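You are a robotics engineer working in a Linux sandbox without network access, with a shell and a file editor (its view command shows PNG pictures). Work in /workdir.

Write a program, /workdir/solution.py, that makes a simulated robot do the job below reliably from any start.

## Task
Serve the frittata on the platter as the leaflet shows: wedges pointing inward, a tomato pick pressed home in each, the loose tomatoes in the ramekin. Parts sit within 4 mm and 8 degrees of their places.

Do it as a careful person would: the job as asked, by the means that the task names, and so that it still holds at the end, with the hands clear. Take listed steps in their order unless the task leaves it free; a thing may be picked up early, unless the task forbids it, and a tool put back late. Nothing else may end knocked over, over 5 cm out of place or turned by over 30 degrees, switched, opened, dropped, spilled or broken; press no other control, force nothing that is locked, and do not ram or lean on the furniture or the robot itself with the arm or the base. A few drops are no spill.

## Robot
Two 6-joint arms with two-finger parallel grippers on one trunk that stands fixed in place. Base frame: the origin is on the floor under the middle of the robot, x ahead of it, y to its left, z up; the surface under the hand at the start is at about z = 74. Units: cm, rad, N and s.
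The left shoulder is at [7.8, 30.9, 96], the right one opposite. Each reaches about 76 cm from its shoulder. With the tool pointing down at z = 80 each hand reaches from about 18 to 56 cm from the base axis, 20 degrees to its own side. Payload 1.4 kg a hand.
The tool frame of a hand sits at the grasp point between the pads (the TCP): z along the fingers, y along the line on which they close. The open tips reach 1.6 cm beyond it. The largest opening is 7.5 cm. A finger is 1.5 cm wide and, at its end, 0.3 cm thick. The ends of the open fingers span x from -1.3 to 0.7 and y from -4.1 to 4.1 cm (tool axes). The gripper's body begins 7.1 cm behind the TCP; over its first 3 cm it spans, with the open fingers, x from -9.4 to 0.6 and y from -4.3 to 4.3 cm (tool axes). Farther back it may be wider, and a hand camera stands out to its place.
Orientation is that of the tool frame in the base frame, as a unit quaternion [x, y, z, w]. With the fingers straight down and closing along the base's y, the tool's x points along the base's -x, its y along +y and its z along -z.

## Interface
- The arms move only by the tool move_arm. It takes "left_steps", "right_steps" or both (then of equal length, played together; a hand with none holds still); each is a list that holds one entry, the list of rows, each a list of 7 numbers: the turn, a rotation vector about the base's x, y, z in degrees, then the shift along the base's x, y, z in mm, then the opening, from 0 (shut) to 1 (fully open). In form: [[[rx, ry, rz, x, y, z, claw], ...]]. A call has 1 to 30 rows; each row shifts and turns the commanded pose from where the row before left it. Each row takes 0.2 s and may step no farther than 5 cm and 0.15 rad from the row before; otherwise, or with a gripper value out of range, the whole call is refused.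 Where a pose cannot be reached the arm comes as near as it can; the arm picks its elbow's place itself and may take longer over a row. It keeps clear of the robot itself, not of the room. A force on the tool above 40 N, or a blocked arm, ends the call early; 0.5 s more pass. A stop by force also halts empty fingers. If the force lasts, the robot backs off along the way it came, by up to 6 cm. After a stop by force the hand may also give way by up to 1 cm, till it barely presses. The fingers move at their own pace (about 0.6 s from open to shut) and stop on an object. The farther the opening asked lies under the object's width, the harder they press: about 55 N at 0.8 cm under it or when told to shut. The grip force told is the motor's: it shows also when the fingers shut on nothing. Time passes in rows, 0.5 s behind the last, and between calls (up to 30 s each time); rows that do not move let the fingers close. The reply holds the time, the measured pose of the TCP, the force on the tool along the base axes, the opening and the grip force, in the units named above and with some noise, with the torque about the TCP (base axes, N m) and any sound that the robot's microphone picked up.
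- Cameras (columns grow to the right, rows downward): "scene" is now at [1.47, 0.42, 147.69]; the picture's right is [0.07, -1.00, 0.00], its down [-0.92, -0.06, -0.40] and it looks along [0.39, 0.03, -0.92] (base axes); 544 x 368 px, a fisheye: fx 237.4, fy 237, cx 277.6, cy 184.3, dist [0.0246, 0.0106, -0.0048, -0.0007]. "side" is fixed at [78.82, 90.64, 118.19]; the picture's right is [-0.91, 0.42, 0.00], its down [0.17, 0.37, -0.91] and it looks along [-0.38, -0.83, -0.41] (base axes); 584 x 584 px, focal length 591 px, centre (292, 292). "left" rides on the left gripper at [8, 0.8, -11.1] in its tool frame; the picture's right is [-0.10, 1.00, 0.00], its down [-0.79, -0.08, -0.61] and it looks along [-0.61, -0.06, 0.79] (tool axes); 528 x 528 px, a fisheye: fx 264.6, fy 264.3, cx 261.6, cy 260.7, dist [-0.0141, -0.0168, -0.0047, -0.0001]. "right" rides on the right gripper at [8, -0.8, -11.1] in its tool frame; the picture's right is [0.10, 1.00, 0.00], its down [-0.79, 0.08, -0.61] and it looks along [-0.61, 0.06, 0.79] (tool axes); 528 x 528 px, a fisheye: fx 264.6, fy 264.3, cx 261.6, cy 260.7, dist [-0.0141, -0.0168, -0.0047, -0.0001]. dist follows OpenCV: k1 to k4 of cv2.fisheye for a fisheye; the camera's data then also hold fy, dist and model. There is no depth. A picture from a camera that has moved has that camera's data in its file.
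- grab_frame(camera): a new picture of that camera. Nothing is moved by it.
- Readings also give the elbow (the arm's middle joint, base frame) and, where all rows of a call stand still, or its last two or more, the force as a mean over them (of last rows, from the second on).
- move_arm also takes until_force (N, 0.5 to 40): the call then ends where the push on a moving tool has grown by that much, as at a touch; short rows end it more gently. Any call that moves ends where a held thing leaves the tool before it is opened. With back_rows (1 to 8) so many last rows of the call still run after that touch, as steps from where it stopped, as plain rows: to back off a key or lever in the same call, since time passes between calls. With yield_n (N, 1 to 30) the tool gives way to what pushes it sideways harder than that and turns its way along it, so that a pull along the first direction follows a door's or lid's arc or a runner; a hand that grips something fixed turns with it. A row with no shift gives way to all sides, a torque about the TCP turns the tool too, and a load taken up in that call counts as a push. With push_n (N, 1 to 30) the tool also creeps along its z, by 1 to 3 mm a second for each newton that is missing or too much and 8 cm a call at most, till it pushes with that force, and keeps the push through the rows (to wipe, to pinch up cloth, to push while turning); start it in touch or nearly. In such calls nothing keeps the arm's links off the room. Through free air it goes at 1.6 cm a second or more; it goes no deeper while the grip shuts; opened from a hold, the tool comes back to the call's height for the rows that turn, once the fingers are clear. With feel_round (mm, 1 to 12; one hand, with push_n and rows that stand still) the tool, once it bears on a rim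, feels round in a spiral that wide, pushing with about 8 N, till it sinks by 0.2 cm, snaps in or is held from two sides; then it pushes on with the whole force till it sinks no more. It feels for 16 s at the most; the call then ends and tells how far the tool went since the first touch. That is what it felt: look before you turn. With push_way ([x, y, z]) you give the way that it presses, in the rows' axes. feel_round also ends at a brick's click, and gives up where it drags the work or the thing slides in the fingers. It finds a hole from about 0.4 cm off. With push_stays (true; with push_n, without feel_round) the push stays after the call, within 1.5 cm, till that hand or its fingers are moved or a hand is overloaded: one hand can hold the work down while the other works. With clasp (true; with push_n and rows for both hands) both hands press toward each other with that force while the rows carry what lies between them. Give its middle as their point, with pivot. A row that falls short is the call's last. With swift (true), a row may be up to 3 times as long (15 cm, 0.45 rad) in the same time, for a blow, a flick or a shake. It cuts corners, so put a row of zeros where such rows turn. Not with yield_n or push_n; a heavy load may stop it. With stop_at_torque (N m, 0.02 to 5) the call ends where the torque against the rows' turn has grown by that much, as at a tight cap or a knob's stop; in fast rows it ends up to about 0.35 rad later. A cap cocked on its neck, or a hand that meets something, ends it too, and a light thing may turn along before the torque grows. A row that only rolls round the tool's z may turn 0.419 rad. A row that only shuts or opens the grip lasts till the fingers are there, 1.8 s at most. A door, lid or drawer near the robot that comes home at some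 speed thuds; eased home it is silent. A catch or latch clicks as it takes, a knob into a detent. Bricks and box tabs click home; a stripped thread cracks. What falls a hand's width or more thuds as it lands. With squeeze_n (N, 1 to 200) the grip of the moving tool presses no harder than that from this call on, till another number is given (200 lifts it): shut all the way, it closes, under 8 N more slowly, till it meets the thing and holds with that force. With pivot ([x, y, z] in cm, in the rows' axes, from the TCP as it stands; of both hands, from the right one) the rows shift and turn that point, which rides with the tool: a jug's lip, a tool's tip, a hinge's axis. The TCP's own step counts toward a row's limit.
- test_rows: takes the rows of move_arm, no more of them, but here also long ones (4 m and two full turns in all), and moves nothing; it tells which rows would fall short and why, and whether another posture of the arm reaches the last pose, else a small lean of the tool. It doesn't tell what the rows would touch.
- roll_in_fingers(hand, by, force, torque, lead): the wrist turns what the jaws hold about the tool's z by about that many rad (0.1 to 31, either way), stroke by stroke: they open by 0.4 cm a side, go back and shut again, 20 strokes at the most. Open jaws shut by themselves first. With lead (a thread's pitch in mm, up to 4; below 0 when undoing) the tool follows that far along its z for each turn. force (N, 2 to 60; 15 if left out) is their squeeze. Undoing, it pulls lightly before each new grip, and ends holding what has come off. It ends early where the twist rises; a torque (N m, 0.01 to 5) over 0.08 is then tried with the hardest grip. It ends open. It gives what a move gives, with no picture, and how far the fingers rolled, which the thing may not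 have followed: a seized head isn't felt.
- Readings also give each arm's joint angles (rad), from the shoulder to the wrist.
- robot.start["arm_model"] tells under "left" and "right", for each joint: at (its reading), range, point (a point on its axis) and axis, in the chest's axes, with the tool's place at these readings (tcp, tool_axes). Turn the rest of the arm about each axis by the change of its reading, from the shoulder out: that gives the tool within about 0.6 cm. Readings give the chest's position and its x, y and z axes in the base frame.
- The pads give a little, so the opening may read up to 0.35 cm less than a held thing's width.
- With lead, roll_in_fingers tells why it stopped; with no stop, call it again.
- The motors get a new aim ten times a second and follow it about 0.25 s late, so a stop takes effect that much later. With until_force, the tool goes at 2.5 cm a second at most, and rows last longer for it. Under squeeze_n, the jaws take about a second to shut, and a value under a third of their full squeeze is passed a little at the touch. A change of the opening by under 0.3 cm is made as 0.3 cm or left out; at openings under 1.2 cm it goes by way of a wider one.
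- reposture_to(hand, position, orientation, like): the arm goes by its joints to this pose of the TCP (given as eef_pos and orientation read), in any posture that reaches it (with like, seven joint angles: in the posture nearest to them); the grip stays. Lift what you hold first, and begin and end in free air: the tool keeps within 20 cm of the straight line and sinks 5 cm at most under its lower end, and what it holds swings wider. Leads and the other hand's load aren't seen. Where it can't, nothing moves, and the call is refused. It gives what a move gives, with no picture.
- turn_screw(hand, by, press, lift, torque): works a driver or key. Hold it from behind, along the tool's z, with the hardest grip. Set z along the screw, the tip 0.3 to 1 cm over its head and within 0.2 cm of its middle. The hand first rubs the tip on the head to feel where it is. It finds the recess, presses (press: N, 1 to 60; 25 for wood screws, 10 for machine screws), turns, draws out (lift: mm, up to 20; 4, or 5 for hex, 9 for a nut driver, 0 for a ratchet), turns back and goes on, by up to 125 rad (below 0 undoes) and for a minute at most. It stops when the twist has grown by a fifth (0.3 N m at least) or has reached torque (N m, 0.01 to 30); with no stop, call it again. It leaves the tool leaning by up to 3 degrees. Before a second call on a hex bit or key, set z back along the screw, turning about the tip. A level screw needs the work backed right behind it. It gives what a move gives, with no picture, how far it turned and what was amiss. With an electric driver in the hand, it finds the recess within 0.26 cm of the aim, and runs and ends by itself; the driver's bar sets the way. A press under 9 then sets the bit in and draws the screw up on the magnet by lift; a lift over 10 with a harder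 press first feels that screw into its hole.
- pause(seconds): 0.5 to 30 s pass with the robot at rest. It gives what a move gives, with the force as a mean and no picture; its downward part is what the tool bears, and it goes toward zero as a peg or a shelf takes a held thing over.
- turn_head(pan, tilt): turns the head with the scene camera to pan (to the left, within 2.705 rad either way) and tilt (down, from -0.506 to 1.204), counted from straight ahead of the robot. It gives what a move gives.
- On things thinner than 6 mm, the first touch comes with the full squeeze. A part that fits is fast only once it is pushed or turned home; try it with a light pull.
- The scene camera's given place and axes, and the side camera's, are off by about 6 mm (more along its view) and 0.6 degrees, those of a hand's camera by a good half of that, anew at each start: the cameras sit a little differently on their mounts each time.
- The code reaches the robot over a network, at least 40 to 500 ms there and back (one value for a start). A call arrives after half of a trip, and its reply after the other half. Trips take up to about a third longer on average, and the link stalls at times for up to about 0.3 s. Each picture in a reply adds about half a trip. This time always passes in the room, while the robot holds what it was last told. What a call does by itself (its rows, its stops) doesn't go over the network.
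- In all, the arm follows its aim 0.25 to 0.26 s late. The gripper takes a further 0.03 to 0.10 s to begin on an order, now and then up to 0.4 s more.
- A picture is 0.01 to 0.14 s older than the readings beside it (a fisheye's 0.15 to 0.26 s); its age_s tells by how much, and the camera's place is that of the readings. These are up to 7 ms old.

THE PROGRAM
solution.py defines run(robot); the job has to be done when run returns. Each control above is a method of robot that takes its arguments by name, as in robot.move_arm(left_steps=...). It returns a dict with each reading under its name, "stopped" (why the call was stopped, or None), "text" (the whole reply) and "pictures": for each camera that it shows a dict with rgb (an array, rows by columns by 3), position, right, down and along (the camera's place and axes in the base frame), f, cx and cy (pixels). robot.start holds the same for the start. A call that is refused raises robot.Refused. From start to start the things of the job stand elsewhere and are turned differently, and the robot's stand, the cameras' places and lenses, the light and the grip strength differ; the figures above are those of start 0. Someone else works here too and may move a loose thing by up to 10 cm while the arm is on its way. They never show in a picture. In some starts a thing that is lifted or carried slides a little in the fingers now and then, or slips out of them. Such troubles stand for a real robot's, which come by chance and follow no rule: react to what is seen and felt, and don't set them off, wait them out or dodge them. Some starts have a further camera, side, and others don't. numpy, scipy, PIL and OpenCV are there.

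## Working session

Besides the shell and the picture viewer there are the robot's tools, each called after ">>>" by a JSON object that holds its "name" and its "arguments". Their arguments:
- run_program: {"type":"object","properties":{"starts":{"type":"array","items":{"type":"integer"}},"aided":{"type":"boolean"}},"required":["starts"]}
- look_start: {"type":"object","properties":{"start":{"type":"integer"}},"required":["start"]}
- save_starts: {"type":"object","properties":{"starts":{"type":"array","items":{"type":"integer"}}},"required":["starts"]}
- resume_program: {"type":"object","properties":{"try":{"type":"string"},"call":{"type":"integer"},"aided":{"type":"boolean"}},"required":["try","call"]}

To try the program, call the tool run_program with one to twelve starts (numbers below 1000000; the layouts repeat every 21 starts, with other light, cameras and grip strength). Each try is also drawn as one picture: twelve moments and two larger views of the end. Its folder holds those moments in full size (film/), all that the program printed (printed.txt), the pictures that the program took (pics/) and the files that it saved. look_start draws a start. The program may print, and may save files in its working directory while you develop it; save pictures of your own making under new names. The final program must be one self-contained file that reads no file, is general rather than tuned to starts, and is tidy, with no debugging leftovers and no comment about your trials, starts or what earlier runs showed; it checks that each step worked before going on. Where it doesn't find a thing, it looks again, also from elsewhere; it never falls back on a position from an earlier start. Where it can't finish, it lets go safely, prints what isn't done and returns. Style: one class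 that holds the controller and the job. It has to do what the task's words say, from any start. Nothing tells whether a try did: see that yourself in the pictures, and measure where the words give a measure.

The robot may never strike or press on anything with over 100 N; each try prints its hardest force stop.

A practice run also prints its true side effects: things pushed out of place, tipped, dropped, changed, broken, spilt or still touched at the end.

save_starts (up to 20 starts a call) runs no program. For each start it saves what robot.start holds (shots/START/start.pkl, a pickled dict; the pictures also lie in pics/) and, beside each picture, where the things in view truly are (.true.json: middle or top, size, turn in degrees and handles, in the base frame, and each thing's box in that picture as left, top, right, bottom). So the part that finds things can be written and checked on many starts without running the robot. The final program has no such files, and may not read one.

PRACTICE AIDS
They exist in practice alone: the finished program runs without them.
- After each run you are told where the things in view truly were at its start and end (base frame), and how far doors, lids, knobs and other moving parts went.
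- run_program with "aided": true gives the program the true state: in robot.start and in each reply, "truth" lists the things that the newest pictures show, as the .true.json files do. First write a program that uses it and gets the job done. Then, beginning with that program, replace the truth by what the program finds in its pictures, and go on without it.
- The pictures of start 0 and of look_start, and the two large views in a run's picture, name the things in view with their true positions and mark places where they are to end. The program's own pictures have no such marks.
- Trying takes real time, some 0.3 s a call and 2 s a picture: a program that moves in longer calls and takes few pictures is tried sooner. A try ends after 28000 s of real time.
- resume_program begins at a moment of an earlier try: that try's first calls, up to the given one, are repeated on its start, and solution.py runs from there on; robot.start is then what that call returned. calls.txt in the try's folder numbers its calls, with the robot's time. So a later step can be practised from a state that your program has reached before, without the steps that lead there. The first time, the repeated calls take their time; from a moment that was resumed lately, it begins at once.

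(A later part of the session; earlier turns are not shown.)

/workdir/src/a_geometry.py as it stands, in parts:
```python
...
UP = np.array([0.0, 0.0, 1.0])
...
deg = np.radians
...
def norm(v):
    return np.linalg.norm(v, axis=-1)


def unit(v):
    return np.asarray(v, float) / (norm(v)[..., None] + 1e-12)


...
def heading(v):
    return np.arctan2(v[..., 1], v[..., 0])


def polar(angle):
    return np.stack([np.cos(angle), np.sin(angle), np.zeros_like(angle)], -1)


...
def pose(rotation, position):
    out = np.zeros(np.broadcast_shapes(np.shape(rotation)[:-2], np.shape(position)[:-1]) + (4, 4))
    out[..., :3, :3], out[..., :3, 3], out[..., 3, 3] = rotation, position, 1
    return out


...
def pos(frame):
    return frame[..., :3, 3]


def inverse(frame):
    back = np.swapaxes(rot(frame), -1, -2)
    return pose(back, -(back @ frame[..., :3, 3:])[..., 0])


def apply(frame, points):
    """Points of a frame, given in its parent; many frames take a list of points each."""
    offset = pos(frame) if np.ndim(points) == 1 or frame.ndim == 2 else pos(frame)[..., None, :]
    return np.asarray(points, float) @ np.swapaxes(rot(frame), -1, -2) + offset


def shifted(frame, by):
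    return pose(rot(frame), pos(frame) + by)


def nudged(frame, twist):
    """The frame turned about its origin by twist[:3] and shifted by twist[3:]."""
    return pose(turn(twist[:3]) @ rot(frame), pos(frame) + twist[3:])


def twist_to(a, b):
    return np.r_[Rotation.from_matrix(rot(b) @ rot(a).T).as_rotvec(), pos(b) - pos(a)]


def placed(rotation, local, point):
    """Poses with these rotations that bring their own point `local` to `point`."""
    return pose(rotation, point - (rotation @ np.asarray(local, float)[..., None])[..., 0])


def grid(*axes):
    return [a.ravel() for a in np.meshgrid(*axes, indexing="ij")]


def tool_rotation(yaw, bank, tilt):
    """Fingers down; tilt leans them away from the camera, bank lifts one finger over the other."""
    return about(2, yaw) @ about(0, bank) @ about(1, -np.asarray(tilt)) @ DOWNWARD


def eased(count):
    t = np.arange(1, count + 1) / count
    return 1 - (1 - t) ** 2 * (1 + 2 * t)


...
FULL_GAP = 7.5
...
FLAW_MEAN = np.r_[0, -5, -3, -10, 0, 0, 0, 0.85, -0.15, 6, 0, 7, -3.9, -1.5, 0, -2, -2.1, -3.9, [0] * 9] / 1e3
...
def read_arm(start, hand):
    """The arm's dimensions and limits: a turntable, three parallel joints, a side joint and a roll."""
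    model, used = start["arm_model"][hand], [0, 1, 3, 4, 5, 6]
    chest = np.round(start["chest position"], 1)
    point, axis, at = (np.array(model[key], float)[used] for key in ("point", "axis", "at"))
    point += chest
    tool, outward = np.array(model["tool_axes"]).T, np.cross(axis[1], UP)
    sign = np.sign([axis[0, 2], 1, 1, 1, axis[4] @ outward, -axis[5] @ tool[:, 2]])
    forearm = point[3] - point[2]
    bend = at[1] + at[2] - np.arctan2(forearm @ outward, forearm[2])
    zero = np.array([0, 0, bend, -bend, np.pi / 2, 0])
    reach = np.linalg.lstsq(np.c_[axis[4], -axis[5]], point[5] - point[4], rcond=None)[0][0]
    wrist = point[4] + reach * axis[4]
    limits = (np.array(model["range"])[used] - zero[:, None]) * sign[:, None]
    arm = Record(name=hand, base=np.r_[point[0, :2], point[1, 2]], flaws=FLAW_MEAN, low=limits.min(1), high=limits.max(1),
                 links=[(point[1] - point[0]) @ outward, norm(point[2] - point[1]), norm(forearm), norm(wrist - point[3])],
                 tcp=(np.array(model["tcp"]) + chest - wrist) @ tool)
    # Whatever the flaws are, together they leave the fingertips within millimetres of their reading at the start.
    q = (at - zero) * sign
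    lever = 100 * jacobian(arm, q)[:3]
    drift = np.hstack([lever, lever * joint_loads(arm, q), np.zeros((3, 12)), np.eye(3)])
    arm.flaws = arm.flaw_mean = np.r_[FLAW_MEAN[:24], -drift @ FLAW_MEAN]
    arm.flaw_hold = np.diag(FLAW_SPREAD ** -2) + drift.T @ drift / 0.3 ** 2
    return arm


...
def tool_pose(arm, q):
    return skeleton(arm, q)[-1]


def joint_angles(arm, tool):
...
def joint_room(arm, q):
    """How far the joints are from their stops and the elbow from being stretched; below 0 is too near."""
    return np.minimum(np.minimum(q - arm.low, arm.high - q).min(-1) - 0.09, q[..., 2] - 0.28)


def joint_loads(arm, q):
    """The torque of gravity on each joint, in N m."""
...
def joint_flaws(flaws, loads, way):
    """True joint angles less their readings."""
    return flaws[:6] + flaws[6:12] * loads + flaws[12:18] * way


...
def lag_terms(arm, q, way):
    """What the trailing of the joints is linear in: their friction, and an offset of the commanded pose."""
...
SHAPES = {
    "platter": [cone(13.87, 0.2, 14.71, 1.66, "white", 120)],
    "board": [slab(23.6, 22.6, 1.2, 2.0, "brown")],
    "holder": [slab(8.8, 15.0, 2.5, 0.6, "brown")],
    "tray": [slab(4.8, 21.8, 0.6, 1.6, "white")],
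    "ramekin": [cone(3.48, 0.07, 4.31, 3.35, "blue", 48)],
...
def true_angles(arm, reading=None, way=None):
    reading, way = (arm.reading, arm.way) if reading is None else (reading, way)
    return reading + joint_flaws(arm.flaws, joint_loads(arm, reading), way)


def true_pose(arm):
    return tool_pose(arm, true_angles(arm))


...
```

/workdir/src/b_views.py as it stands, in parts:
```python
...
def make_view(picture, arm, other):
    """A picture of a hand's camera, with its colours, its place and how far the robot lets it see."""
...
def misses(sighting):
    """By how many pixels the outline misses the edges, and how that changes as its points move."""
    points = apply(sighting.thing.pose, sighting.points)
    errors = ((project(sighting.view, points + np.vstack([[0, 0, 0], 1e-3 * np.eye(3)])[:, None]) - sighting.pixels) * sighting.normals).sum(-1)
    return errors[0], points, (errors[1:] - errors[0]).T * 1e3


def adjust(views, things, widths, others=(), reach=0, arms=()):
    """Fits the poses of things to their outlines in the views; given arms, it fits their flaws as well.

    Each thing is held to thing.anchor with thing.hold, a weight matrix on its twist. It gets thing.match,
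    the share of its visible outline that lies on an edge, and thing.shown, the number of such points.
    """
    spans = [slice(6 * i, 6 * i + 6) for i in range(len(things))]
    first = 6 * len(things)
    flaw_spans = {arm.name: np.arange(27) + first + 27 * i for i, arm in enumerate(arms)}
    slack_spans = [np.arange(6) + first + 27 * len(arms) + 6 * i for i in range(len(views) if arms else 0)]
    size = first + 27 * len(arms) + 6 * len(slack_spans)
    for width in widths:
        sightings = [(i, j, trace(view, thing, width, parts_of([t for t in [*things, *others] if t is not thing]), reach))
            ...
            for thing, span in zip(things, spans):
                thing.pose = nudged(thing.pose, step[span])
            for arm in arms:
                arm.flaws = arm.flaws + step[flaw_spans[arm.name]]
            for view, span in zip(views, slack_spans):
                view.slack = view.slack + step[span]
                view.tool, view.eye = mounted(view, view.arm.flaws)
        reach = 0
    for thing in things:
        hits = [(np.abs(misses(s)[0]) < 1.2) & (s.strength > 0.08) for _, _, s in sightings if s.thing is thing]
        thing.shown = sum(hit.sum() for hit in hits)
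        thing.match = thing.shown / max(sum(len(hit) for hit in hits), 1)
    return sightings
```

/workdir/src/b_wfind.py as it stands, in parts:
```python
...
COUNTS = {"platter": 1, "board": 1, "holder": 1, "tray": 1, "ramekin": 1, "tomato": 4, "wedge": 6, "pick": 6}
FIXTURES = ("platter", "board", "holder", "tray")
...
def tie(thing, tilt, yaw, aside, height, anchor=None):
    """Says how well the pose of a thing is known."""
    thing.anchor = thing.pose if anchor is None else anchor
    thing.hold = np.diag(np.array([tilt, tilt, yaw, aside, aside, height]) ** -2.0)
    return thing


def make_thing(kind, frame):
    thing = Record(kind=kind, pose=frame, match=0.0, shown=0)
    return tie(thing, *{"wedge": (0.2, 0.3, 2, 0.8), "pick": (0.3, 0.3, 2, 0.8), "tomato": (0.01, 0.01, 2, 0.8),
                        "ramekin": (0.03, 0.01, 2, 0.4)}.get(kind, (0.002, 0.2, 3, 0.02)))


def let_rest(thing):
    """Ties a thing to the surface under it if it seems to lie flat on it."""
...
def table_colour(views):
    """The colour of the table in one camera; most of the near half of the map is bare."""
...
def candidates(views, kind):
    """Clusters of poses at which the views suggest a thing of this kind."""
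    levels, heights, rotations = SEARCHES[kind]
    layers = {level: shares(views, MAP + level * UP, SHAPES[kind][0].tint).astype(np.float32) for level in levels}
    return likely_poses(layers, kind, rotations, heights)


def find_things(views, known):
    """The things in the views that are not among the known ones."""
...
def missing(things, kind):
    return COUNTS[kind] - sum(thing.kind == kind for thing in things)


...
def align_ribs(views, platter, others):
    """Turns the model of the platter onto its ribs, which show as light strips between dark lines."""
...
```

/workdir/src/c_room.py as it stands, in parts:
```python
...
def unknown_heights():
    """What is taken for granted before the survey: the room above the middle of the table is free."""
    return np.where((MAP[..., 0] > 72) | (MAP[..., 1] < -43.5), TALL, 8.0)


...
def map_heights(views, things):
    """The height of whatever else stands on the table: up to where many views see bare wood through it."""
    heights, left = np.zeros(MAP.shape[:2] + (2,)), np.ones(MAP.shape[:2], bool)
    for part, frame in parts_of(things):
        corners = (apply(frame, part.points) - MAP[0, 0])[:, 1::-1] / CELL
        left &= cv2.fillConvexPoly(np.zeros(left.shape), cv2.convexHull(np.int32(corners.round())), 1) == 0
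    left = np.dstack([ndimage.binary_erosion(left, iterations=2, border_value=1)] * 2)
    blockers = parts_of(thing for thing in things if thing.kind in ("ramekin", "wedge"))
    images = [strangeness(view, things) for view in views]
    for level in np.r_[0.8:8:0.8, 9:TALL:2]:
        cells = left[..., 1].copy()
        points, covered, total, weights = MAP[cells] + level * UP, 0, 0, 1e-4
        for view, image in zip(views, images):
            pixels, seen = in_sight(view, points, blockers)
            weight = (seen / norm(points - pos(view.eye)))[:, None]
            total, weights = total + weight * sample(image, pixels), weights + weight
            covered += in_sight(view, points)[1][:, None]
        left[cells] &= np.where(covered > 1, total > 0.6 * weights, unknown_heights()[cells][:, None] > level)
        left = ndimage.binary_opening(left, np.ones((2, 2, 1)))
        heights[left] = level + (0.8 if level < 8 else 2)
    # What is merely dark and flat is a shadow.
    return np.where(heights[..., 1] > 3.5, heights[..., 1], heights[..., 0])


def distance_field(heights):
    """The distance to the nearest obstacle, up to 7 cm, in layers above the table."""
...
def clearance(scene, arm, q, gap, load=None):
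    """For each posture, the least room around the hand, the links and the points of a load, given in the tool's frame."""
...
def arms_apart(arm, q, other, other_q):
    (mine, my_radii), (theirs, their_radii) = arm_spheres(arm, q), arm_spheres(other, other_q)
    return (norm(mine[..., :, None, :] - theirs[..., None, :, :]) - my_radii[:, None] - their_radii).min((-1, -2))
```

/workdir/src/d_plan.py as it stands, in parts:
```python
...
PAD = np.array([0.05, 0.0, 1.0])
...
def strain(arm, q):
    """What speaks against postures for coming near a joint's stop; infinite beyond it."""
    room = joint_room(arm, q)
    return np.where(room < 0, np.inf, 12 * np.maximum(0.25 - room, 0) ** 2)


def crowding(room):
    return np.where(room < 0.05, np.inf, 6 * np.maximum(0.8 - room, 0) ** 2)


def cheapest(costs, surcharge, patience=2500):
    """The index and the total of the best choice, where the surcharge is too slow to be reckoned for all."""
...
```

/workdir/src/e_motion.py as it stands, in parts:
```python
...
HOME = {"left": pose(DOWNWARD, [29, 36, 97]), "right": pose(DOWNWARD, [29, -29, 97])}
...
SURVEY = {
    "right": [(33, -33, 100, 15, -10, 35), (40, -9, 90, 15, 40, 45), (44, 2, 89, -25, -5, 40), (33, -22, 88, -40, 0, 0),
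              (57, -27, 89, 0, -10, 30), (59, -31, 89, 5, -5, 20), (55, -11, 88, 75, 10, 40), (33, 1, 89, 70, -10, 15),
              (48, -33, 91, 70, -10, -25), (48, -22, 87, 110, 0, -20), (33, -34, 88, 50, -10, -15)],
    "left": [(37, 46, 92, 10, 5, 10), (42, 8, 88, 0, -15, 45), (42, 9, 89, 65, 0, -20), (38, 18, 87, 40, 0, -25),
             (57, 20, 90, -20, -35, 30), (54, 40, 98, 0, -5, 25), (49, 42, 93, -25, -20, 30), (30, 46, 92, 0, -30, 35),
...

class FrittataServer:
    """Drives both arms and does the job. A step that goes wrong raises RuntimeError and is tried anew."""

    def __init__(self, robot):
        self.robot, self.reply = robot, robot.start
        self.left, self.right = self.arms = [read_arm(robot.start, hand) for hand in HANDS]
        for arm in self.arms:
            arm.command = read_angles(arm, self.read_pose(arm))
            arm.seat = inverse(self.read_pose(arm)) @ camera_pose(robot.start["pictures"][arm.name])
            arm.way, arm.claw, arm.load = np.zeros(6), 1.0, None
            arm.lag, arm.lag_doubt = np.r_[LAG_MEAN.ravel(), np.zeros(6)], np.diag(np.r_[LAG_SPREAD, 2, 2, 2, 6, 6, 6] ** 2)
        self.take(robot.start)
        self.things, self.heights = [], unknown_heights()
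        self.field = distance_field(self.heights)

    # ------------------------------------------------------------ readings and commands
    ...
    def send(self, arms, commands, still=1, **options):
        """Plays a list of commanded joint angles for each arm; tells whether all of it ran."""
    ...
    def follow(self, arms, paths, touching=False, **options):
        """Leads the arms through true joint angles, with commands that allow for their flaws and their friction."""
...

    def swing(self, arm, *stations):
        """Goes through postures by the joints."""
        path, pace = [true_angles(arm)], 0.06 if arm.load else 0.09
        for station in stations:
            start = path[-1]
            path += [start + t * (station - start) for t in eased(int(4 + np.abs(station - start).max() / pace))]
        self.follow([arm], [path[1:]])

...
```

```bash
cd /workdir; python - <<'E'
p='/workdir/src/c_room.py'; s=open(p).read()
s=s.replace('''    # What is merely dark and flat is a shadow.
''','''    # The robot's own body shows behind the map's near edge. What is merely dark and flat is a shadow.
    heights[:10] = heights[10]
''')
open(p,'w').write(s)

p='/workdir/src/a_geometry.py'; s=open(p).read()
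s=s.replace("return reading + joint_flaws(arm.flaws, joint_loads(arm, reading), way)","return reading + joint_flaws(arm.flaws, joint_loads(arm, reading), way) + arm.slack")
s=s.replace("flaws=FLAW_MEAN, low=limits.min(1), high=limits.max(1),","flaws=FLAW_MEAN, slack=np.zeros(6),\n                 low=limits.min(1), high=limits.max(1),")
open(p,'w').write(s)

p='/workdir/src/b_views.py'; s=open(p).read()
a=s.index('    for thing in things:\n        hits =')
s=s[:a]+'''    for thing in things:
        hits = [on_edge(sighting) for _, _, sighting in sightings if sighting.thing is thing]
        thing.shown, thing.due = sum(hit.sum() for hit in hits), sum(len(hit) for hit in hits)
        thing.match = thing.shown / max(thing.due, 1)
    return sightings
'''
s=s.replace('''def adjust(views''','''def on_edge(sighting):
    errors, _, slopes = misses(sighting)
    return (np.abs(errors) < 0.9 + 0.04 * norm(slopes)) & (sighting.strength > 0.08)


def adjust(views''')
s=s.replace('''It gets thing.match,
    the share of its visible outline that lies on an edge, and thing.shown, the number of such points.''','''It gets thing.due,
    the number of its outline's points in sight, thing.shown, those that lie on an edge, and their share, thing.match.''')
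open(p,'w').write(s)

p='/workdir/src/b_wfind.py'; s=open(p).read()
s=s.replace("match=0.0, shown=0)","match=0.0, shown=0, due=0, home=False)")
open(p,'w').write(s)

p='/workdir/src/e_motion.py'; s=open(p).read()
s=s.replace('''        self.things, self.heights = [], unknown_heights()
        self.field = distance_field(self.heights)
''','''        self.scene = Record(things=[], field=distance_field(unknown_heights()))
''')
s=s.replace("arm.way, arm.claw, arm.load = np.zeros(6), 1.0, None","arm.way, arm.claw, arm.load, arm.held = np.zeros(6), 1.0, None, None")
a=s.index('    def swing(')
s=s[:a]+'''    def fingers(self, arms, gap, squeeze=20):
        for arm in arms:
            arm.claw = min(gap / FULL_GAP, 1.0)
        self.send(arms, [[] for _ in arms], still=1, squeeze_n=squeeze)
        self.send(arms, [[] for _ in arms], still=1)

    def relax(self, arms):
        """Takes the push out of arms that were sent farther than they got."""
        self.send(arms, [[arm.reading + lag_terms(arm, arm.reading, np.zeros(6)) @ arm.lag / 1e3] for arm in arms])

    # ------------------------------------------------------------ moves

    def swing(self, arm, *stations):
        """Goes through postures by the joints."""
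        arm.slack = np.zeros(6)
        path, pace = [true_angles(arm)], 0.06 if arm.load else 0.09
        for station in stations:
            start = path[-1]
            path += [start + t * (station - start) for t in eased(int(4 + np.abs(station - start).max() / pace))]
        self.follow([arm], [path[1:]])

    def line(self, arm, goal, pace=1.2, **options):
        """Leads the tool straight to a pose."""
        start = true_pose(arm)
        twist = twist_to(start, goal)
        count = int(2 + max(norm(twist[3:]) / pace, norm(twist[:3]) / 0.06))
        self.follow([arm], [joint_angles(arm, np.array([nudged(start, t * twist) for t in eased(count)]))], **options)

    def settle(self, arm, goal, tolerance=0.12, point=PAD, tries=4, **options):
        """Brings a point of the tool to where it is in this pose; returns what it still lacks."""
        for _ in range(tries):
            lack = apply(goal, point) - apply(true_pose(arm), point)
            if norm(lack) < tolerance:
                return lack
            self.line(arm, goal, **options)
        return apply(goal, point) - apply(true_pose(arm), point)

    def rise(self, arm, height=HOVER):
        self.line(arm, shifted(true_pose(arm), height * UP), touching=True)

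    def travel(self, arm, goal):
        """Goes to a posture by the first of several ways that keeps clear of everything."""
        start, other, load = true_angles(arm), self.other(arm), load_points(arm)
        ends = np.array([start, goal])
        needed = min(1.5, clearance(self.scene, arm, ends, arm.gap, load).min() - 0.15)
        for stations in detours(arm, start, goal):
            path = np.vstack([np.linspace(a, b, int(3 + np.abs(b - a).max() / 0.03)) for a, b in zip([start] + stations, stations)])
            if clearance(self.scene, arm, path, arm.gap, load).min() >= needed and joint_room(arm, path).min() > -0.15:
                if arms_apart(arm, path, other, true_angles(other)).min() < min(2, arms_apart(arm, start, other, true_angles(other)) - 0.5):
                    self.park(other)
                return self.swing(arm, *stations)
        raise RuntimeError("no free way for the %s arm" % arm.name)

    def park(self, arm):
        if norm(pos(true_pose(arm)) - pos(HOME[arm.name])) > 3:
            self.travel(arm, joint_angles(arm, HOME[arm.name]))
'''
s=s.replace('''

class FrittataServer''','''HOVER = 4.5


class FrittataServer''').replace('}\nHOVER','}\nHOVER')
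open(p,'w').write(s)
E
cat >> src/d_plan.py <<'E'


def load_points(arm):
    """The corners of what the hand holds, in the tool's frame."""
    if arm.load:
        return apply(arm.held, np.vstack([part.points[::1 + len(part.points) // 20] for part in SHAPES[arm.load.kind]]))
    return None


def detours(arm, start, goal):
    """Lists of postures that end at the goal: the direct way first, then higher ones and ones nearer to the robot."""
    def lifted(q, up, back):
        return joint_angles(arm, shifted(tool_pose(arm, q), up * UP - back * polar(q[0])))

    yield [goal]
    for up, back in ((3, 0), (6, 0), (6, 6), (12, 4), (16, 14)):
        yield [lifted((start + goal) / 2, up, back), goal]
        yield [lifted(start, up, back), lifted(goal, up, back), goal]
        yield [lifted(start, up, back), lifted((start + goal) / 2, up + 3, back + 8), lifted(goal, up, back), goal]


def viewpoint(scene, arm, point, earlier=()):
    """A posture from which the hand's camera looks down on a point, from another side than the earlier views did."""
    yaw, bank, tilt, aside, ahead = grid(heading(point - arm.base) + deg(np.arange(-100, 101, 20)), deg([-30, -15, 0, 15, 30]),
                                         deg(np.arange(-30, 46, 15)), [2.5, 7], [6, 10])
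    tools = placed(tool_rotation(yaw, bank, tilt), np.c_[aside, 0 * aside, ahead], point)
    q, sights = joint_angles(arm, tools), unit(pos(tools @ arm.seat) - point)
    costs = 4 * (1 - sights[:, 2]) + 0.3 * np.abs(q - arm.reading).max(1) + 0.05 * ahead + strain(arm, q)
    for view in earlier:
        costs += 3 * np.exp(-(norm(sights - unit(pos(view.eye) - point)) / 0.45) ** 2)
    best, _ = cheapest(costs, lambda k: crowding(clearance(scene, arm, q[k], arm.gap, load_points(arm)) - 1.2))
    if best is None:
        raise RuntimeError("no place to look from")
    return q[best]
E
cat > src/f_look.py <<'E'

    # ------------------------------------------------------------ looking

    def all(self, *kinds):
        return [thing for thing in self.scene.things if thing.kind in kinds]

    def look(self, arm):
        return make_view(self.robot.grab_frame(camera=arm.name)["pictures"][arm.name], arm, self.other(arm))

    def survey(self):
        """Looks over the whole table, finds the things, maps all else and calibrates the arms."""
        views, things = [], self.scene.things
        for arm in self.arms:
            self.swing(arm, joint_angles(arm, HOME[arm.name]))
        for shift in (0, 3, -3):
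            for arm in self.arms:
                for tool in survey_poses(arm):
                    self.swing(arm, joint_angles(arm, shifted(tool, [-abs(shift), shift, abs(shift)])))
                    views.append(self.look(arm))
                self.swing(arm, joint_angles(arm, HOME[arm.name]))
                arm.table = table_colour([view for view in views if view.arm is arm])
            make_out(views, things, self.arms)
            if not any(missing(things, kind) for kind in COUNTS):
                break
        for arm in self.arms:
            arm.flaw_mean, arm.flaw_hold = arm.flaws, 1e6 * arm.flaw_hold
        if not self.all("platter"):
            raise RuntimeError("the platter was not found")
        self.platter = self.all("platter")[0]
        align_ribs(views, self.platter, [thing for thing in things if thing is not self.platter])
        self.scene.field = distance_field(map_heights(views, things))
        return views

    def observe(self, arm, focus=(), loose=()):
        """Takes a picture where the hand is, and fits what it holds, the things around and the hand's own place to it.

        The things in focus have to be where they are thought to be; the loose ones may be a little off.
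        """
        view, others = self.look(arm), []
        if arm.load:
            arm.load.pose = view.tool @ arm.held
            adjust([view], [tie(arm.load, 0.08, 0.08, 0.15, 0.15)], (6, 3, 1.5), reach=16)
            arm.held, others = inverse(view.tool) @ arm.load.pose, [arm.load]
        self.refit([view], focus, loose, others)
        arm.slack = view.slack
        return view

    def refit(self, views, focus=(), loose=(), others=()):
        things = self.scene.things
        for thing in loose:
            adjust(views, [let_rest(thing)], (8, 4, 2), [*others, *but(things, thing)], reach=30)
        near = [thing for thing in things if among(thing, focus) or any(
            norm(pos(thing.pose) - pos(view.tool)) < 14 + 1.5 * SHAPES[thing.kind][0].size for view in views)]
        before = [hold_still(thing, among(thing, loose)).pose for thing in near]
        adjust(views, near, (4, 2, 1.2), [*others, *but(things, *near)], arms=[arm for arm in self.arms if any(view.arm is arm for view in views)])
        for thing, frame in zip(near, before):
            if thing.match < 0.45 or thing.shown < 20:
                thing.pose = frame
                if among(thing, focus) and thing.due > 20:
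                    raise RuntimeError("the %s is not where it was" % thing.kind)
        if among(self.platter, near):
            align_ribs(views, self.platter, [*others, *but(things, self.platter)])

    def inspect(self, arm, thing, count=2):
        """Looks at a thing from several sides and fits its pose anew."""
        views = []
        for _ in range(count):
            self.travel(arm, viewpoint(self.scene, arm, pos(thing.pose), views))
            views.append(self.look(arm))
        self.refit(views, [thing], [thing])
        return views
E
cat >> src/b_wfind.py <<'E'


def among(thing, things):
    return any(thing is other for other in things)


def but(things, *left_out):
    return [thing for thing in things if not among(thing, left_out)]


def hold_still(thing, loose):
    """Ties a thing to its pose, so that a single view moves it across the line of sight but not along it."""
    if loose:
        return let_rest(thing)
    return tie(thing, 0.001, 0.01, 0.1, 0.01) if thing.kind in FIXTURES else tie(thing, 0.02, 0.02, 0.1, 0.1)


def make_out(views, things, arms):
    """Adds what the views show to the things; the better the things are known, the better the arms' flaws are."""
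    if missing(things, "platter"):
        for rivals in candidates(views, "platter")[:1]:
            things.append(make_thing("platter", rivals[0]))
    adjust(views, things[:1], (6, 4, 2.5, 1.5), things[1:], reach=30, arms=arms)
    for _ in range(4):
        new = find_things(views, things)
        things += new
        rough = [thing for thing in things if thing.kind in FIXTURES[1:]]
        for widths in (2, 1.2, 1), (1,):
            adjust(views, [let_rest(thing) for thing in but(things, *rough)], widths, rough, arms=arms)
        adjust(views, rough, (3, 2, 1.2), but(things, *rough), reach=6)
        if not new or not any(missing(things, kind) for kind in COUNTS):
            break
E
python - <<'E'
p='/workdir/src/e_motion.py'; s=open(p).read()
s=s.replace('''HOVER = 4.5
''','''HOVER = 4.5


def survey_poses(arm):
    return [pose(tool_rotation(*deg(row[3:])), row[:3]) for row in SURVEY[arm.name]]
''')
open(p,'w').write(s)
E
./mk.sh survey; grep -n "HOVER = " -B3 -A8 src/e_motion.py | head -30
```

```text
1279 solution.py
12-             (57, 20, 90, -20, -35, 30), (54, 40, 98, 0, -5, 25), (49, 42, 93, -25, -20, 30), (30, 46, 92, 0, -30, 35),
13-             (41, 22, 89, -75, 40, 45), (54, 40, 90, -80, 15, -25), (48, -1, 95, -90, 20, 10)],
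14-}
15:HOVER = 4.5
16-
17-
18-def survey_poses(arm):
19-    return [pose(tool_rotation(*deg(row[3:])), row[:3]) for row in SURVEY[arm.name]]
20-
21-
22-class FrittataServer:
23-    """Drives both arms and does the job. A step that goes wrong raises RuntimeError and is tried anew."""
```

```bash
cd /workdir; ls; ls src dev; cat mk.sh; wc -l src/*; cat src/a_geometry.py
```

```text
dev
mk.sh
pics
runs
sh.py
shots
solution.py
src
start0
tl.py
v
dev:
M0.pkl
__pycache__
b1.py
b2.py
base0.py
cal_005_start0.pkl
cal_005_start2.pkl
f1.py
f2.py
f3.py
fl0.pkl
fl1.pkl
fl10.pkl
fl2.pkl
fl3.pkl
fl4.pkl
fl5.pkl
fl6.pkl
fl7.pkl
fl8.pkl
fl9.pkl
fls.py
g1.py
g2.py
g3.py
geo.py
h0.npy
h1.npy
h10.npy
h11.npy
h12.npy
h13.npy
h14.npy
h15.npy
h16.npy
h17.npy
h18.npy
h19.npy
h2.npy
h3.npy
h4.npy
h5.npy
h6.npy
h7.npy
h8.npy
h9.npy
kin.py
leaf1.npy
leaf2.npy
lib.py
occ28.npy
occ9.npy
off.py
p1.py
p10.py
p11.py
p12.py
p2.py
p3.py
p4.py
p5.py
p6.py
p7.py
p8.py
p9.py
sv.py
t1.py
t2.py
t3.py
t4.py
t5.py
t6.py
t7.py
t8.py
t9.py
truecam.py
vis0.py
vis1.py
w0.pkl
w1.pkl
w10.pkl
w11.pkl
w12.pkl
w13.pkl
w14.pkl
w15.pkl
w16.pkl
w17.pkl
w18.pkl
w19.pkl
w2.pkl
w3.pkl
w4.pkl
w5.pkl
w6.pkl
w7.pkl
w8.pkl
w9.pkl
wrap_survey.py

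src:
a_geometry.py
b_views.py
b_wfind.py
c_room.py
d_plan.py
e_motion.py
f_look.py
#!/bin/bash
# mk.sh [wrapper]: builds lib.py (no run) and solution.py
cd /workdir; cat src/[a-y]_*.py > dev/lib.py
if [ -n "$1" ]; then cat dev/lib.py dev/wrap_$1.py > solution.py; else cat dev/lib.py src/z_run.py > solution.py; fi
python -c "import ast;ast.parse(open('solution.py').read())"; wc -l solution.py
  364 src/a_geometry.py
  250 src/b_views.py
  221 src/b_wfind.py
   88 src/c_room.py
   94 src/d_plan.py
  173 src/e_motion.py
   71 src/f_look.py
 1261 total
"""Serves the frittata as the leaflet shows it.

The hands' cameras survey the table, and the same pictures calibrate the arms. The ramekin, the
tomatoes, the wedges and the picks then go onto the platter in the leaflet's order. The far side of
the platter is out of reach, so both hands turn it by its rim like a turntable.
Lengths are in cm, angles in rad, forces in N; a pose is a 4 x 4 matrix in the base frame.
"""
import itertools
from types import SimpleNamespace as Record

import cv2
import numpy as np
from scipy import ndimage
from scipy.spatial import ConvexHull
from scipy.spatial.transform import Rotation

HANDS = ("left", "right")
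TABLE = 74.0
UP = np.array([0.0, 0.0, 1.0])
DOWNWARD = np.diag([-1.0, 1.0, -1.0])
SECTOR = np.pi / 3
deg = np.radians


# ---------------------------------------------------------------- geometry

def norm(v):
    return np.linalg.norm(v, axis=-1)


def unit(v):
    return np.asarray(v, float) / (norm(v)[..., None] + 1e-12)


def wrap(angle, period=2 * np.pi):
    return (angle + period / 2) % period - period / 2


def heading(v):
    return np.arctan2(v[..., 1], v[..., 0])


def polar(angle):
    return np.stack([np.cos(angle), np.sin(angle), np.zeros_like(angle)], -1)


def about(axis, angle):
    """Rotation matrices about one of the coordinate axes."""
    out = np.zeros(np.shape(angle) + (3, 3))
    i, j = (axis + 1) % 3, (axis + 2) % 3
    out[..., axis, axis] = 1
    out[..., i, i] = out[..., j, j] = np.cos(angle)
    out[..., j, i] = np.sin(angle)
    out[..., i, j] = -np.sin(angle)
    return out


def turn(vector):
    return Rotation.from_rotvec(vector).as_matrix()


def turn_between(a, b):
    """The least rotation that takes direction a to direction b."""
    return turn(unit(np.cross(a, b)) * np.arccos(np.clip(unit(a) @ unit(b), -1, 1)))


def pose(rotation, position):
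    out = np.zeros(np.broadcast_shapes(np.shape(rotation)[:-2], np.shape(position)[:-1]) + (4, 4))
    out[..., :3, :3], out[..., :3, 3], out[..., 3, 3] = rotation, position, 1
    return out


def rot(frame):
    return frame[..., :3, :3]


def pos(frame):
    return frame[..., :3, 3]


def inverse(frame):
    back = np.swapaxes(rot(frame), -1, -2)
    return pose(back, -(back @ frame[..., :3, 3:])[..., 0])


def apply(frame, points):
    """Points of a frame, given in its parent; many frames take a list of points each."""
    offset = pos(frame) if np.ndim(points) == 1 or frame.ndim == 2 else pos(frame)[..., None, :]
    return np.asarray(points, float) @ np.swapaxes(rot(frame), -1, -2) + offset


def shifted(frame, by):
    return pose(rot(frame), pos(frame) + by)


def nudged(frame, twist):
    """The frame turned about its origin by twist[:3] and shifted by twist[3:]."""
    return pose(turn(twist[:3]) @ rot(frame), pos(frame) + twist[3:])


def twist_to(a, b):
    return np.r_[Rotation.from_matrix(rot(b) @ rot(a).T).as_rotvec(), pos(b) - pos(a)]


def placed(rotation, local, point):
    """Poses with these rotations that bring their own point `local` to `point`."""
    return pose(rotation, point - (rotation @ np.asarray(local, float)[..., None])[..., 0])


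def grid(*axes):
    return [a.ravel() for a in np.meshgrid(*axes, indexing="ij")]


def tool_rotation(yaw, bank, tilt):
    """Fingers down; tilt leans them away from the camera, bank lifts one finger over the other."""
    return about(2, yaw) @ about(0, bank) @ about(1, -np.asarray(tilt)) @ DOWNWARD


def eased(count):
    t = np.arange(1, count + 1) / count
    return 1 - (1 - t) ** 2 * (1 + 2 * t)


# ---------------------------------------------------------------- arms

STIFFNESS = np.array([80.0, 80.0, 80.0, 10.0, 10.0, 10.0])
FULL_GAP = 7.5
# How an arm departs from its readings: joint offsets, sag per N m, play, the camera's seat, the base's place.
FLAW_MEAN = np.r_[0, -5, -3, -10, 0, 0, 0, 0.85, -0.15, 6, 0, 7, -3.9, -1.5, 0, -2, -2.1, -3.9, [0] * 9] / 1e3
FLAW_SPREAD = np.r_[8, 8, 8, 35, 30, 30, 0.1, 0.5, 0.6, 3, 8, 5, [1] * 6, [5] * 3, [300] * 3, [3000] * 3] / 1e3
# How far a joint trails its command, in mrad: constant, friction, load, friction under load.
LAG_MEAN = np.array([[0, 6, 0, 0], [-2, 9, -0.4, 2.4], [-3, 11, 0, 1.5], [0, 17, 0, 3], [0, 17, 0, 0], [0, 14, 0, 0]])
LAG_SPREAD = np.array([2, 3, 0.3, 0.4] * 6)


def read_arm(start, hand):
    """The arm's dimensions and limits: a turntable, three parallel joints, a side joint and a roll."""
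    model, used = start["arm_model"][hand], [0, 1, 3, 4, 5, 6]
    chest = np.round(start["chest position"], 1)
    point, axis, at = (np.array(model[key], float)[used] for key in ("point", "axis", "at"))
    point += chest
    tool, outward = np.array(model["tool_axes"]).T, np.cross(axis[1], UP)
    sign = np.sign([axis[0, 2], 1, 1, 1, axis[4] @ outward, -axis[5] @ tool[:, 2]])
    forearm = point[3] - point[2]
    bend = at[1] + at[2] - np.arctan2(forearm @ outward, forearm[2])
    zero = np.array([0, 0, bend, -bend, np.pi / 2, 0])
    reach = np.linalg.lstsq(np.c_[axis[4], -axis[5]], point[5] - point[4], rcond=None)[0][0]
    wrist = point[4] + reach * axis[4]
    limits = (np.array(model["range"])[used] - zero[:, None]) * sign[:, None]
    arm = Record(name=hand, base=np.r_[point[0, :2], point[1, 2]], flaws=FLAW_MEAN, slack=np.zeros(6),
                 low=limits.min(1), high=limits.max(1),
                 links=[(point[1] - point[0]) @ outward, norm(point[2] - point[1]), norm(forearm), norm(wrist - point[3])],
                 tcp=(np.array(model["tcp"]) + chest - wrist) @ tool)
    # Whatever the flaws are, together they leave the fingertips within millimetres of their reading at the start.
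    q = (at - zero) * sign
    lever = 100 * jacobian(arm, q)[:3]
    drift = np.hstack([lever, lever * joint_loads(arm, q), np.zeros((3, 12)), np.eye(3)])
    arm.flaws = arm.flaw_mean = np.r_[FLAW_MEAN[:24], -drift @ FLAW_MEAN]
    arm.flaw_hold = np.diag(FLAW_SPREAD ** -2) + drift.T @ drift / 0.3 ** 2
    return arm


def skeleton(arm, q):
    """Shoulder, elbow, end of the forearm, wrist and the tool's pose."""
    outward, pitch = polar(q[..., 0]), np.cumsum(q[..., 1:4], -1)
    joints = [arm.base + arm.flaws[24:] + arm.links[0] * outward]
    for i in range(3):
        along = np.sin(pitch[..., i, None]) * outward + np.cos(pitch[..., i, None]) * UP
        joints.append(joints[-1] + arm.links[i + 1] * along)
    rotation = (about(2, q[..., 0]) @ about(1, pitch[..., 2] - np.pi) @ about(0, q[..., 4])
                @ about(2, q[..., 5]) @ DOWNWARD)
    return (*joints, pose(rotation, joints[-1] + rotation @ arm.tcp))


def tool_pose(arm, q):
    return skeleton(arm, q)[-1]


def joint_angles(arm, tool):
    wrist = pos(tool) - rot(tool) @ arm.tcp - arm.base - arm.flaws[24:]
    yaw = heading(wrist)
    m = about(2, -yaw) @ rot(tool) @ DOWNWARD
    pitch = np.arctan2(m[..., 0, 2], m[..., 2, 2]) + np.pi
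    offset, upper, fore, link = arm.links
    x = norm(wrist[..., :2]) - offset - link * np.sin(pitch)
    z = wrist[..., 2] - link * np.cos(pitch)
    elbow = np.arccos(np.clip((x * x + z * z - upper ** 2 - fore ** 2) / (2 * upper * fore), -1, 1))
    shoulder = np.arctan2(x, z) - np.arctan2(fore * np.sin(elbow), upper + fore * np.cos(elbow))
    return np.stack([yaw, shoulder, elbow, pitch - shoulder - elbow, -np.arcsin(np.clip(m[..., 1, 2], -1, 1)),
                     np.arctan2(m[..., 1, 0], m[..., 1, 1])], -1)


def read_angles(arm, tool):
    """The joint angles that belong to a pose as the robot reports it."""
    return joint_angles(arm, shifted(tool, arm.flaws[24:]))


def joint_room(arm, q):
    """How far the joints are from their stops and the elbow from being stretched; below 0 is too near."""
    return np.minimum(np.minimum(q - arm.low, arm.high - q).min(-1) - 0.09, q[..., 2] - 0.28)


def joint_loads(arm, q):
    """The torque of gravity on each joint, in N m."""
    shoulder, elbow, end, wrist, tool = skeleton(arm, q)
    centres = np.array([(shoulder + elbow) / 2, (elbow + end) / 2, (end + wrist) / 2, wrist + rot(tool) @ [0.3, 0, 5.5]])
    weights = np.outer([1.3, 1.0, 0.45, 0.9], -0.0981 * UP)
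    across = polar(q[0] + np.pi / 2)
    side = about(2, q[0]) @ about(1, q[1:4].sum() - np.pi)[:, 0]
    hinges = [(shoulder, across, 0), (elbow, across, 1), (end, across, 2), (wrist, side, 3), (wrist, -tool[:3, 2], 3)]
    return np.array([0] + [np.cross(centres[i:] - at, weights[i:]).sum(0) @ axis for at, axis, i in hinges])


def joint_flaws(flaws, loads, way):
    """True joint angles less their readings."""
    return flaws[:6] + flaws[6:12] * loads + flaws[12:18] * way


def jacobian(arm, q, point=(0, 0, 0)):
    """Per joint: the shift of a point of the tool in m, then the tool's turn in its own axes."""
    here, there = tool_pose(arm, q), tool_pose(arm, q + 1e-4 * np.eye(6))
    shift = (apply(there, point) - apply(here, point)) / 100
    return np.hstack([shift, Rotation.from_matrix(rot(here).T @ rot(there)).as_rotvec()]).T * 1e4


def lag_terms(arm, q, way):
    """What the trailing of the joints is linear in: their friction, and an offset of the commanded pose."""
    loads, terms = joint_loads(arm, q), np.zeros((6, 30))
    for j in range(6):
        terms[j, 4 * j:4 * j + 4] = 1, way[j], loads[j], way[j] * abs(loads[j])
    jac = jacobian(arm, q)
    terms[:, 24:] = np.linalg.solve(jac.T @ jac + 1e-4 * np.eye(6), jac.T)
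    return terms


# ---------------------------------------------------------------- shapes

def ring(radius, z, count=32):
    return radius * polar(np.arange(count) * 2 * np.pi / count) + z * UP


def convex(points, tint=None, radius=None):
    """A convex part; one with a tint is looked for in pictures, one with a radius is a ball."""
    points = np.asarray(points, float)
    middle = points.mean(0)
    return Record(points=points, tint=tint, radius=radius, middle=middle, size=norm(points - middle).max(),
                  planes=np.unique(ConvexHull(points).equations.round(4), axis=0))


def ball(radius, tint=None, z=0.0):
    rings = [ring(radius * np.cos(a), z + radius * np.sin(a), 10) for a in deg([-75, -45, -15, 15, 45, 75])]
    return convex(np.vstack(rings), tint, radius)


def prism(corners, bottom, top, tint=None):
    return convex([[x, y, z] for z in (bottom, top) for x, y in corners], tint)


def cone(low_radius, bottom, high_radius, top, tint=None, count=32):
    return convex(np.vstack([ring(low_radius, bottom, count), ring(high_radius, top, count)]), tint)


def slab(length, width, height, corner, tint):
    arcs = [(np.sign(np.cos(a)) * (length / 2 - corner) + corner * np.cos(a), np.sign(np.sin(a)) * (width / 2 - corner) + corner * np.sin(a))
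            for a in deg(np.add.outer([0, 90, 180, 270], [1, 30, 60, 89]).ravel())]
    return prism(arcs, 0, height, tint)


FLOOR = 0.4
WEDGE_PLACE = 9.08
WEDGE_OUTLINE = ([(-4.25, 0.24), (-4.4, 0.1), (-4.4, -0.1), (-4.25, -0.24)]
                 + [(9.5 * np.cos(a) - 5.1, 9.5 * np.sin(a)) for a in deg(np.linspace(-15.6, 15.6, 7))])
HOLE = np.array([1.35, 0.0, 1.3])
PICK_TIP = np.array([0.0, 0.0, -3.85])
SHAPES = {
    "platter": [cone(13.87, 0.2, 14.71, 1.66, "white", 120)],
    "board": [slab(23.6, 22.6, 1.2, 2.0, "brown")],
    "holder": [slab(8.8, 15.0, 2.5, 0.6, "brown")],
    "tray": [slab(4.8, 21.8, 0.6, 1.6, "white")],
    "ramekin": [cone(3.48, 0.07, 4.31, 3.35, "blue", 48)],
    "tomato": [ball(1.18, "red")],
    "wedge": [prism(WEDGE_OUTLINE, -1.25, 1.27, "egg")],
    "pick": [ball(1.18, "red"), cone(1.33, -1.82, 1.33, -1.28, "green"),
             convex(np.vstack([ring(0.14, 3.3, 6), ring(0.14, -2.9, 6), PICK_TIP])), ball(0.35, z=3.37)],
}
# Hollow things as lines in their section (radius, height, radius, height, half thickness).
SECTIONS = {"platter": [(0, 0.2, 13.8, 0.2, 0.2), (13.8, 0.3, 14.35, 1.2, 0.38), (3.88, 0.4, 3.88, 1.0, 0.2)],
            "ramekin": [(0, 0.2, 3.2, 0.2, 0.2), (3.2, 0.2, 4.1, 3.2, 0.2)]}

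# A finger from its tip backward: z, front edge, back edge, thickness.
FINGER = np.array([[1.6, 0.55, 0.0, 0.3], [0.9, 0.62, -0.7, 0.38], [0.0, 0.7, -1.7, 0.5], [-0.8, 0.75, -2.55, 0.7],
                   [-2.0, 0.8, -3.9, 1.25], [-3.5, 0.9, -5.5, 1.95], [-5.0, 1.0, -8.5, 2.6], [-6.5, 1.0, -9.0, 2.6]])
FINGER_PARTS = [(side, convex([[x, side * y, z] for z, front, back, thick in rows for x in (front, back) for y in (0, thick)]))
                for side in (1, -1) for rows in (FINGER[:4], FINGER[3:6], FINGER[5:] * [1, 1, 0.6, 1])]
PALM_PARTS = [prism([(-9.4, -4.5), (-9.4, 4.5), (0.9, 4.5), (0.9, -4.5)], -10, -6.5), prism(ring(3.2, 0, 12)[:, :2] - [4.4, 0], -20, -8)]


def hand_spheres():
    """The hand as rows of x, y, z, radius, and the side to which each one moves as the fingers open."""
    rows = []
    for z in np.r_[1.6:-1:-0.5, -1.5:-7:-1.0]:
        front, back, thick = (np.interp(-z, -FINGER[:, 0], FINGER[:, i]) for i in (1, 2, 3))
        for x in np.linspace(back, front, 2 + int((front - back) / (0.8 if z > -1 else 1.5))):
            rows += [(x, side * y, z, 0 if z > -1 else 0.15, side) for side in (1, -1) for y in (0, thick)]
    rows += [(x, y, z, 1.2, 0) for x, y, z in zip(*grid(np.linspace(-8.4, -0.2, 6), np.linspace(-3.5, 3.5, 5), [-7.4, -9.3]))]
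    rows += [(-4.4, 0, z, 3.6, 0) for z in (-11.5, -14, -16.5)] + [(x, 0, -12, 1.2, 0) for x in (0, 2, 4, 6)]
    return np.array(rows + [(8.9, y, -12, 1.7, 0) for y in (-0.8, 0.8)])


HAND = hand_spheres()


def hand_points(tool, gap):
    return apply(tool, HAND[:, :3] + np.multiply.outer(np.multiply.outer(gap, HAND[:, 4] / 2), [0, 1, 0]))


def true_angles(arm, reading=None, way=None):
    reading, way = (arm.reading, arm.way) if reading is None else (reading, way)
    return reading + joint_flaws(arm.flaws, joint_loads(arm, reading), way) + arm.slack


def true_pose(arm):
    return tool_pose(arm, true_angles(arm))


def hand_parts(tool, gap):
    fingers = [(part, tool @ pose(np.eye(3), [0, side * gap / 2, 0])) for side, part in FINGER_PARTS]
    return fingers + [(part, tool) for part in PALM_PARTS]


def link_spheres(arm, q):
    """Centres and radii of spheres that fill the arm's links."""
    shoulder, elbow, end, wrist, _ = skeleton(arm, q)
    spans = [(shoulder, elbow, (0.4, 0.6, 0.8, 1.0), 5.0), (elbow, end, (0.2, 0.4, 0.6, 0.8), 4.8), (end, wrist, (0, 0.6), 4.2)]
    return (np.stack([a + t * (b - a) for a, b, steps, _ in spans for t in steps], -2),
            np.array([radius for _, _, steps, radius in spans for _ in steps]))


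def arm_spheres(arm, q):
    """A coarse hull of a whole arm, to keep the two arms apart."""
    links, radii = link_spheres(arm, q)
    hand = [[-4.4, 0, -14], [-4.2, 0, -7], [-1, 0, -1], [7, 0, -12]]
    return np.concatenate([links, apply(tool_pose(arm, q), hand)], -2), np.r_[radii, 5, 7.5, 5, 4]


def distance_to(thing, points):
    """Signed distance from points to a thing, good up to a few cm."""
    local = apply(inverse(thing.pose), points)
    if thing.kind in SECTIONS:
        flat, out = np.c_[norm(local[:, :2]), local[:, 2]], []
        for r0, z0, r1, z1, thick in SECTIONS[thing.kind]:
            offset, span = flat - [r0, z0], np.array([r1 - r0, z1 - z0])
            out.append(norm(offset - np.outer(np.clip(offset @ span / (span @ span), 0, 1), span)) - thick)
        if thing.kind == "platter":
            aside = flat[:, 0] * np.sin(wrap(heading(local), SECTOR))
            out.append(norm(np.c_[aside, flat[:, 0] - np.clip(flat[:, 0], 4, 14), np.maximum(flat[:, 1] - 0.95, 0)]) - 0.25)
        return np.min(out, 0)
    return np.min([norm(local - part.middle) - part.radius if part.radius
                   else (local @ part.planes[:, :3].T + part.planes[:, 3]).max(1) for part in SHAPES[thing.kind]], 0)


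def parts_of(things):
    return [(part, thing.pose) for thing in things for part in SHAPES[thing.kind]]
```

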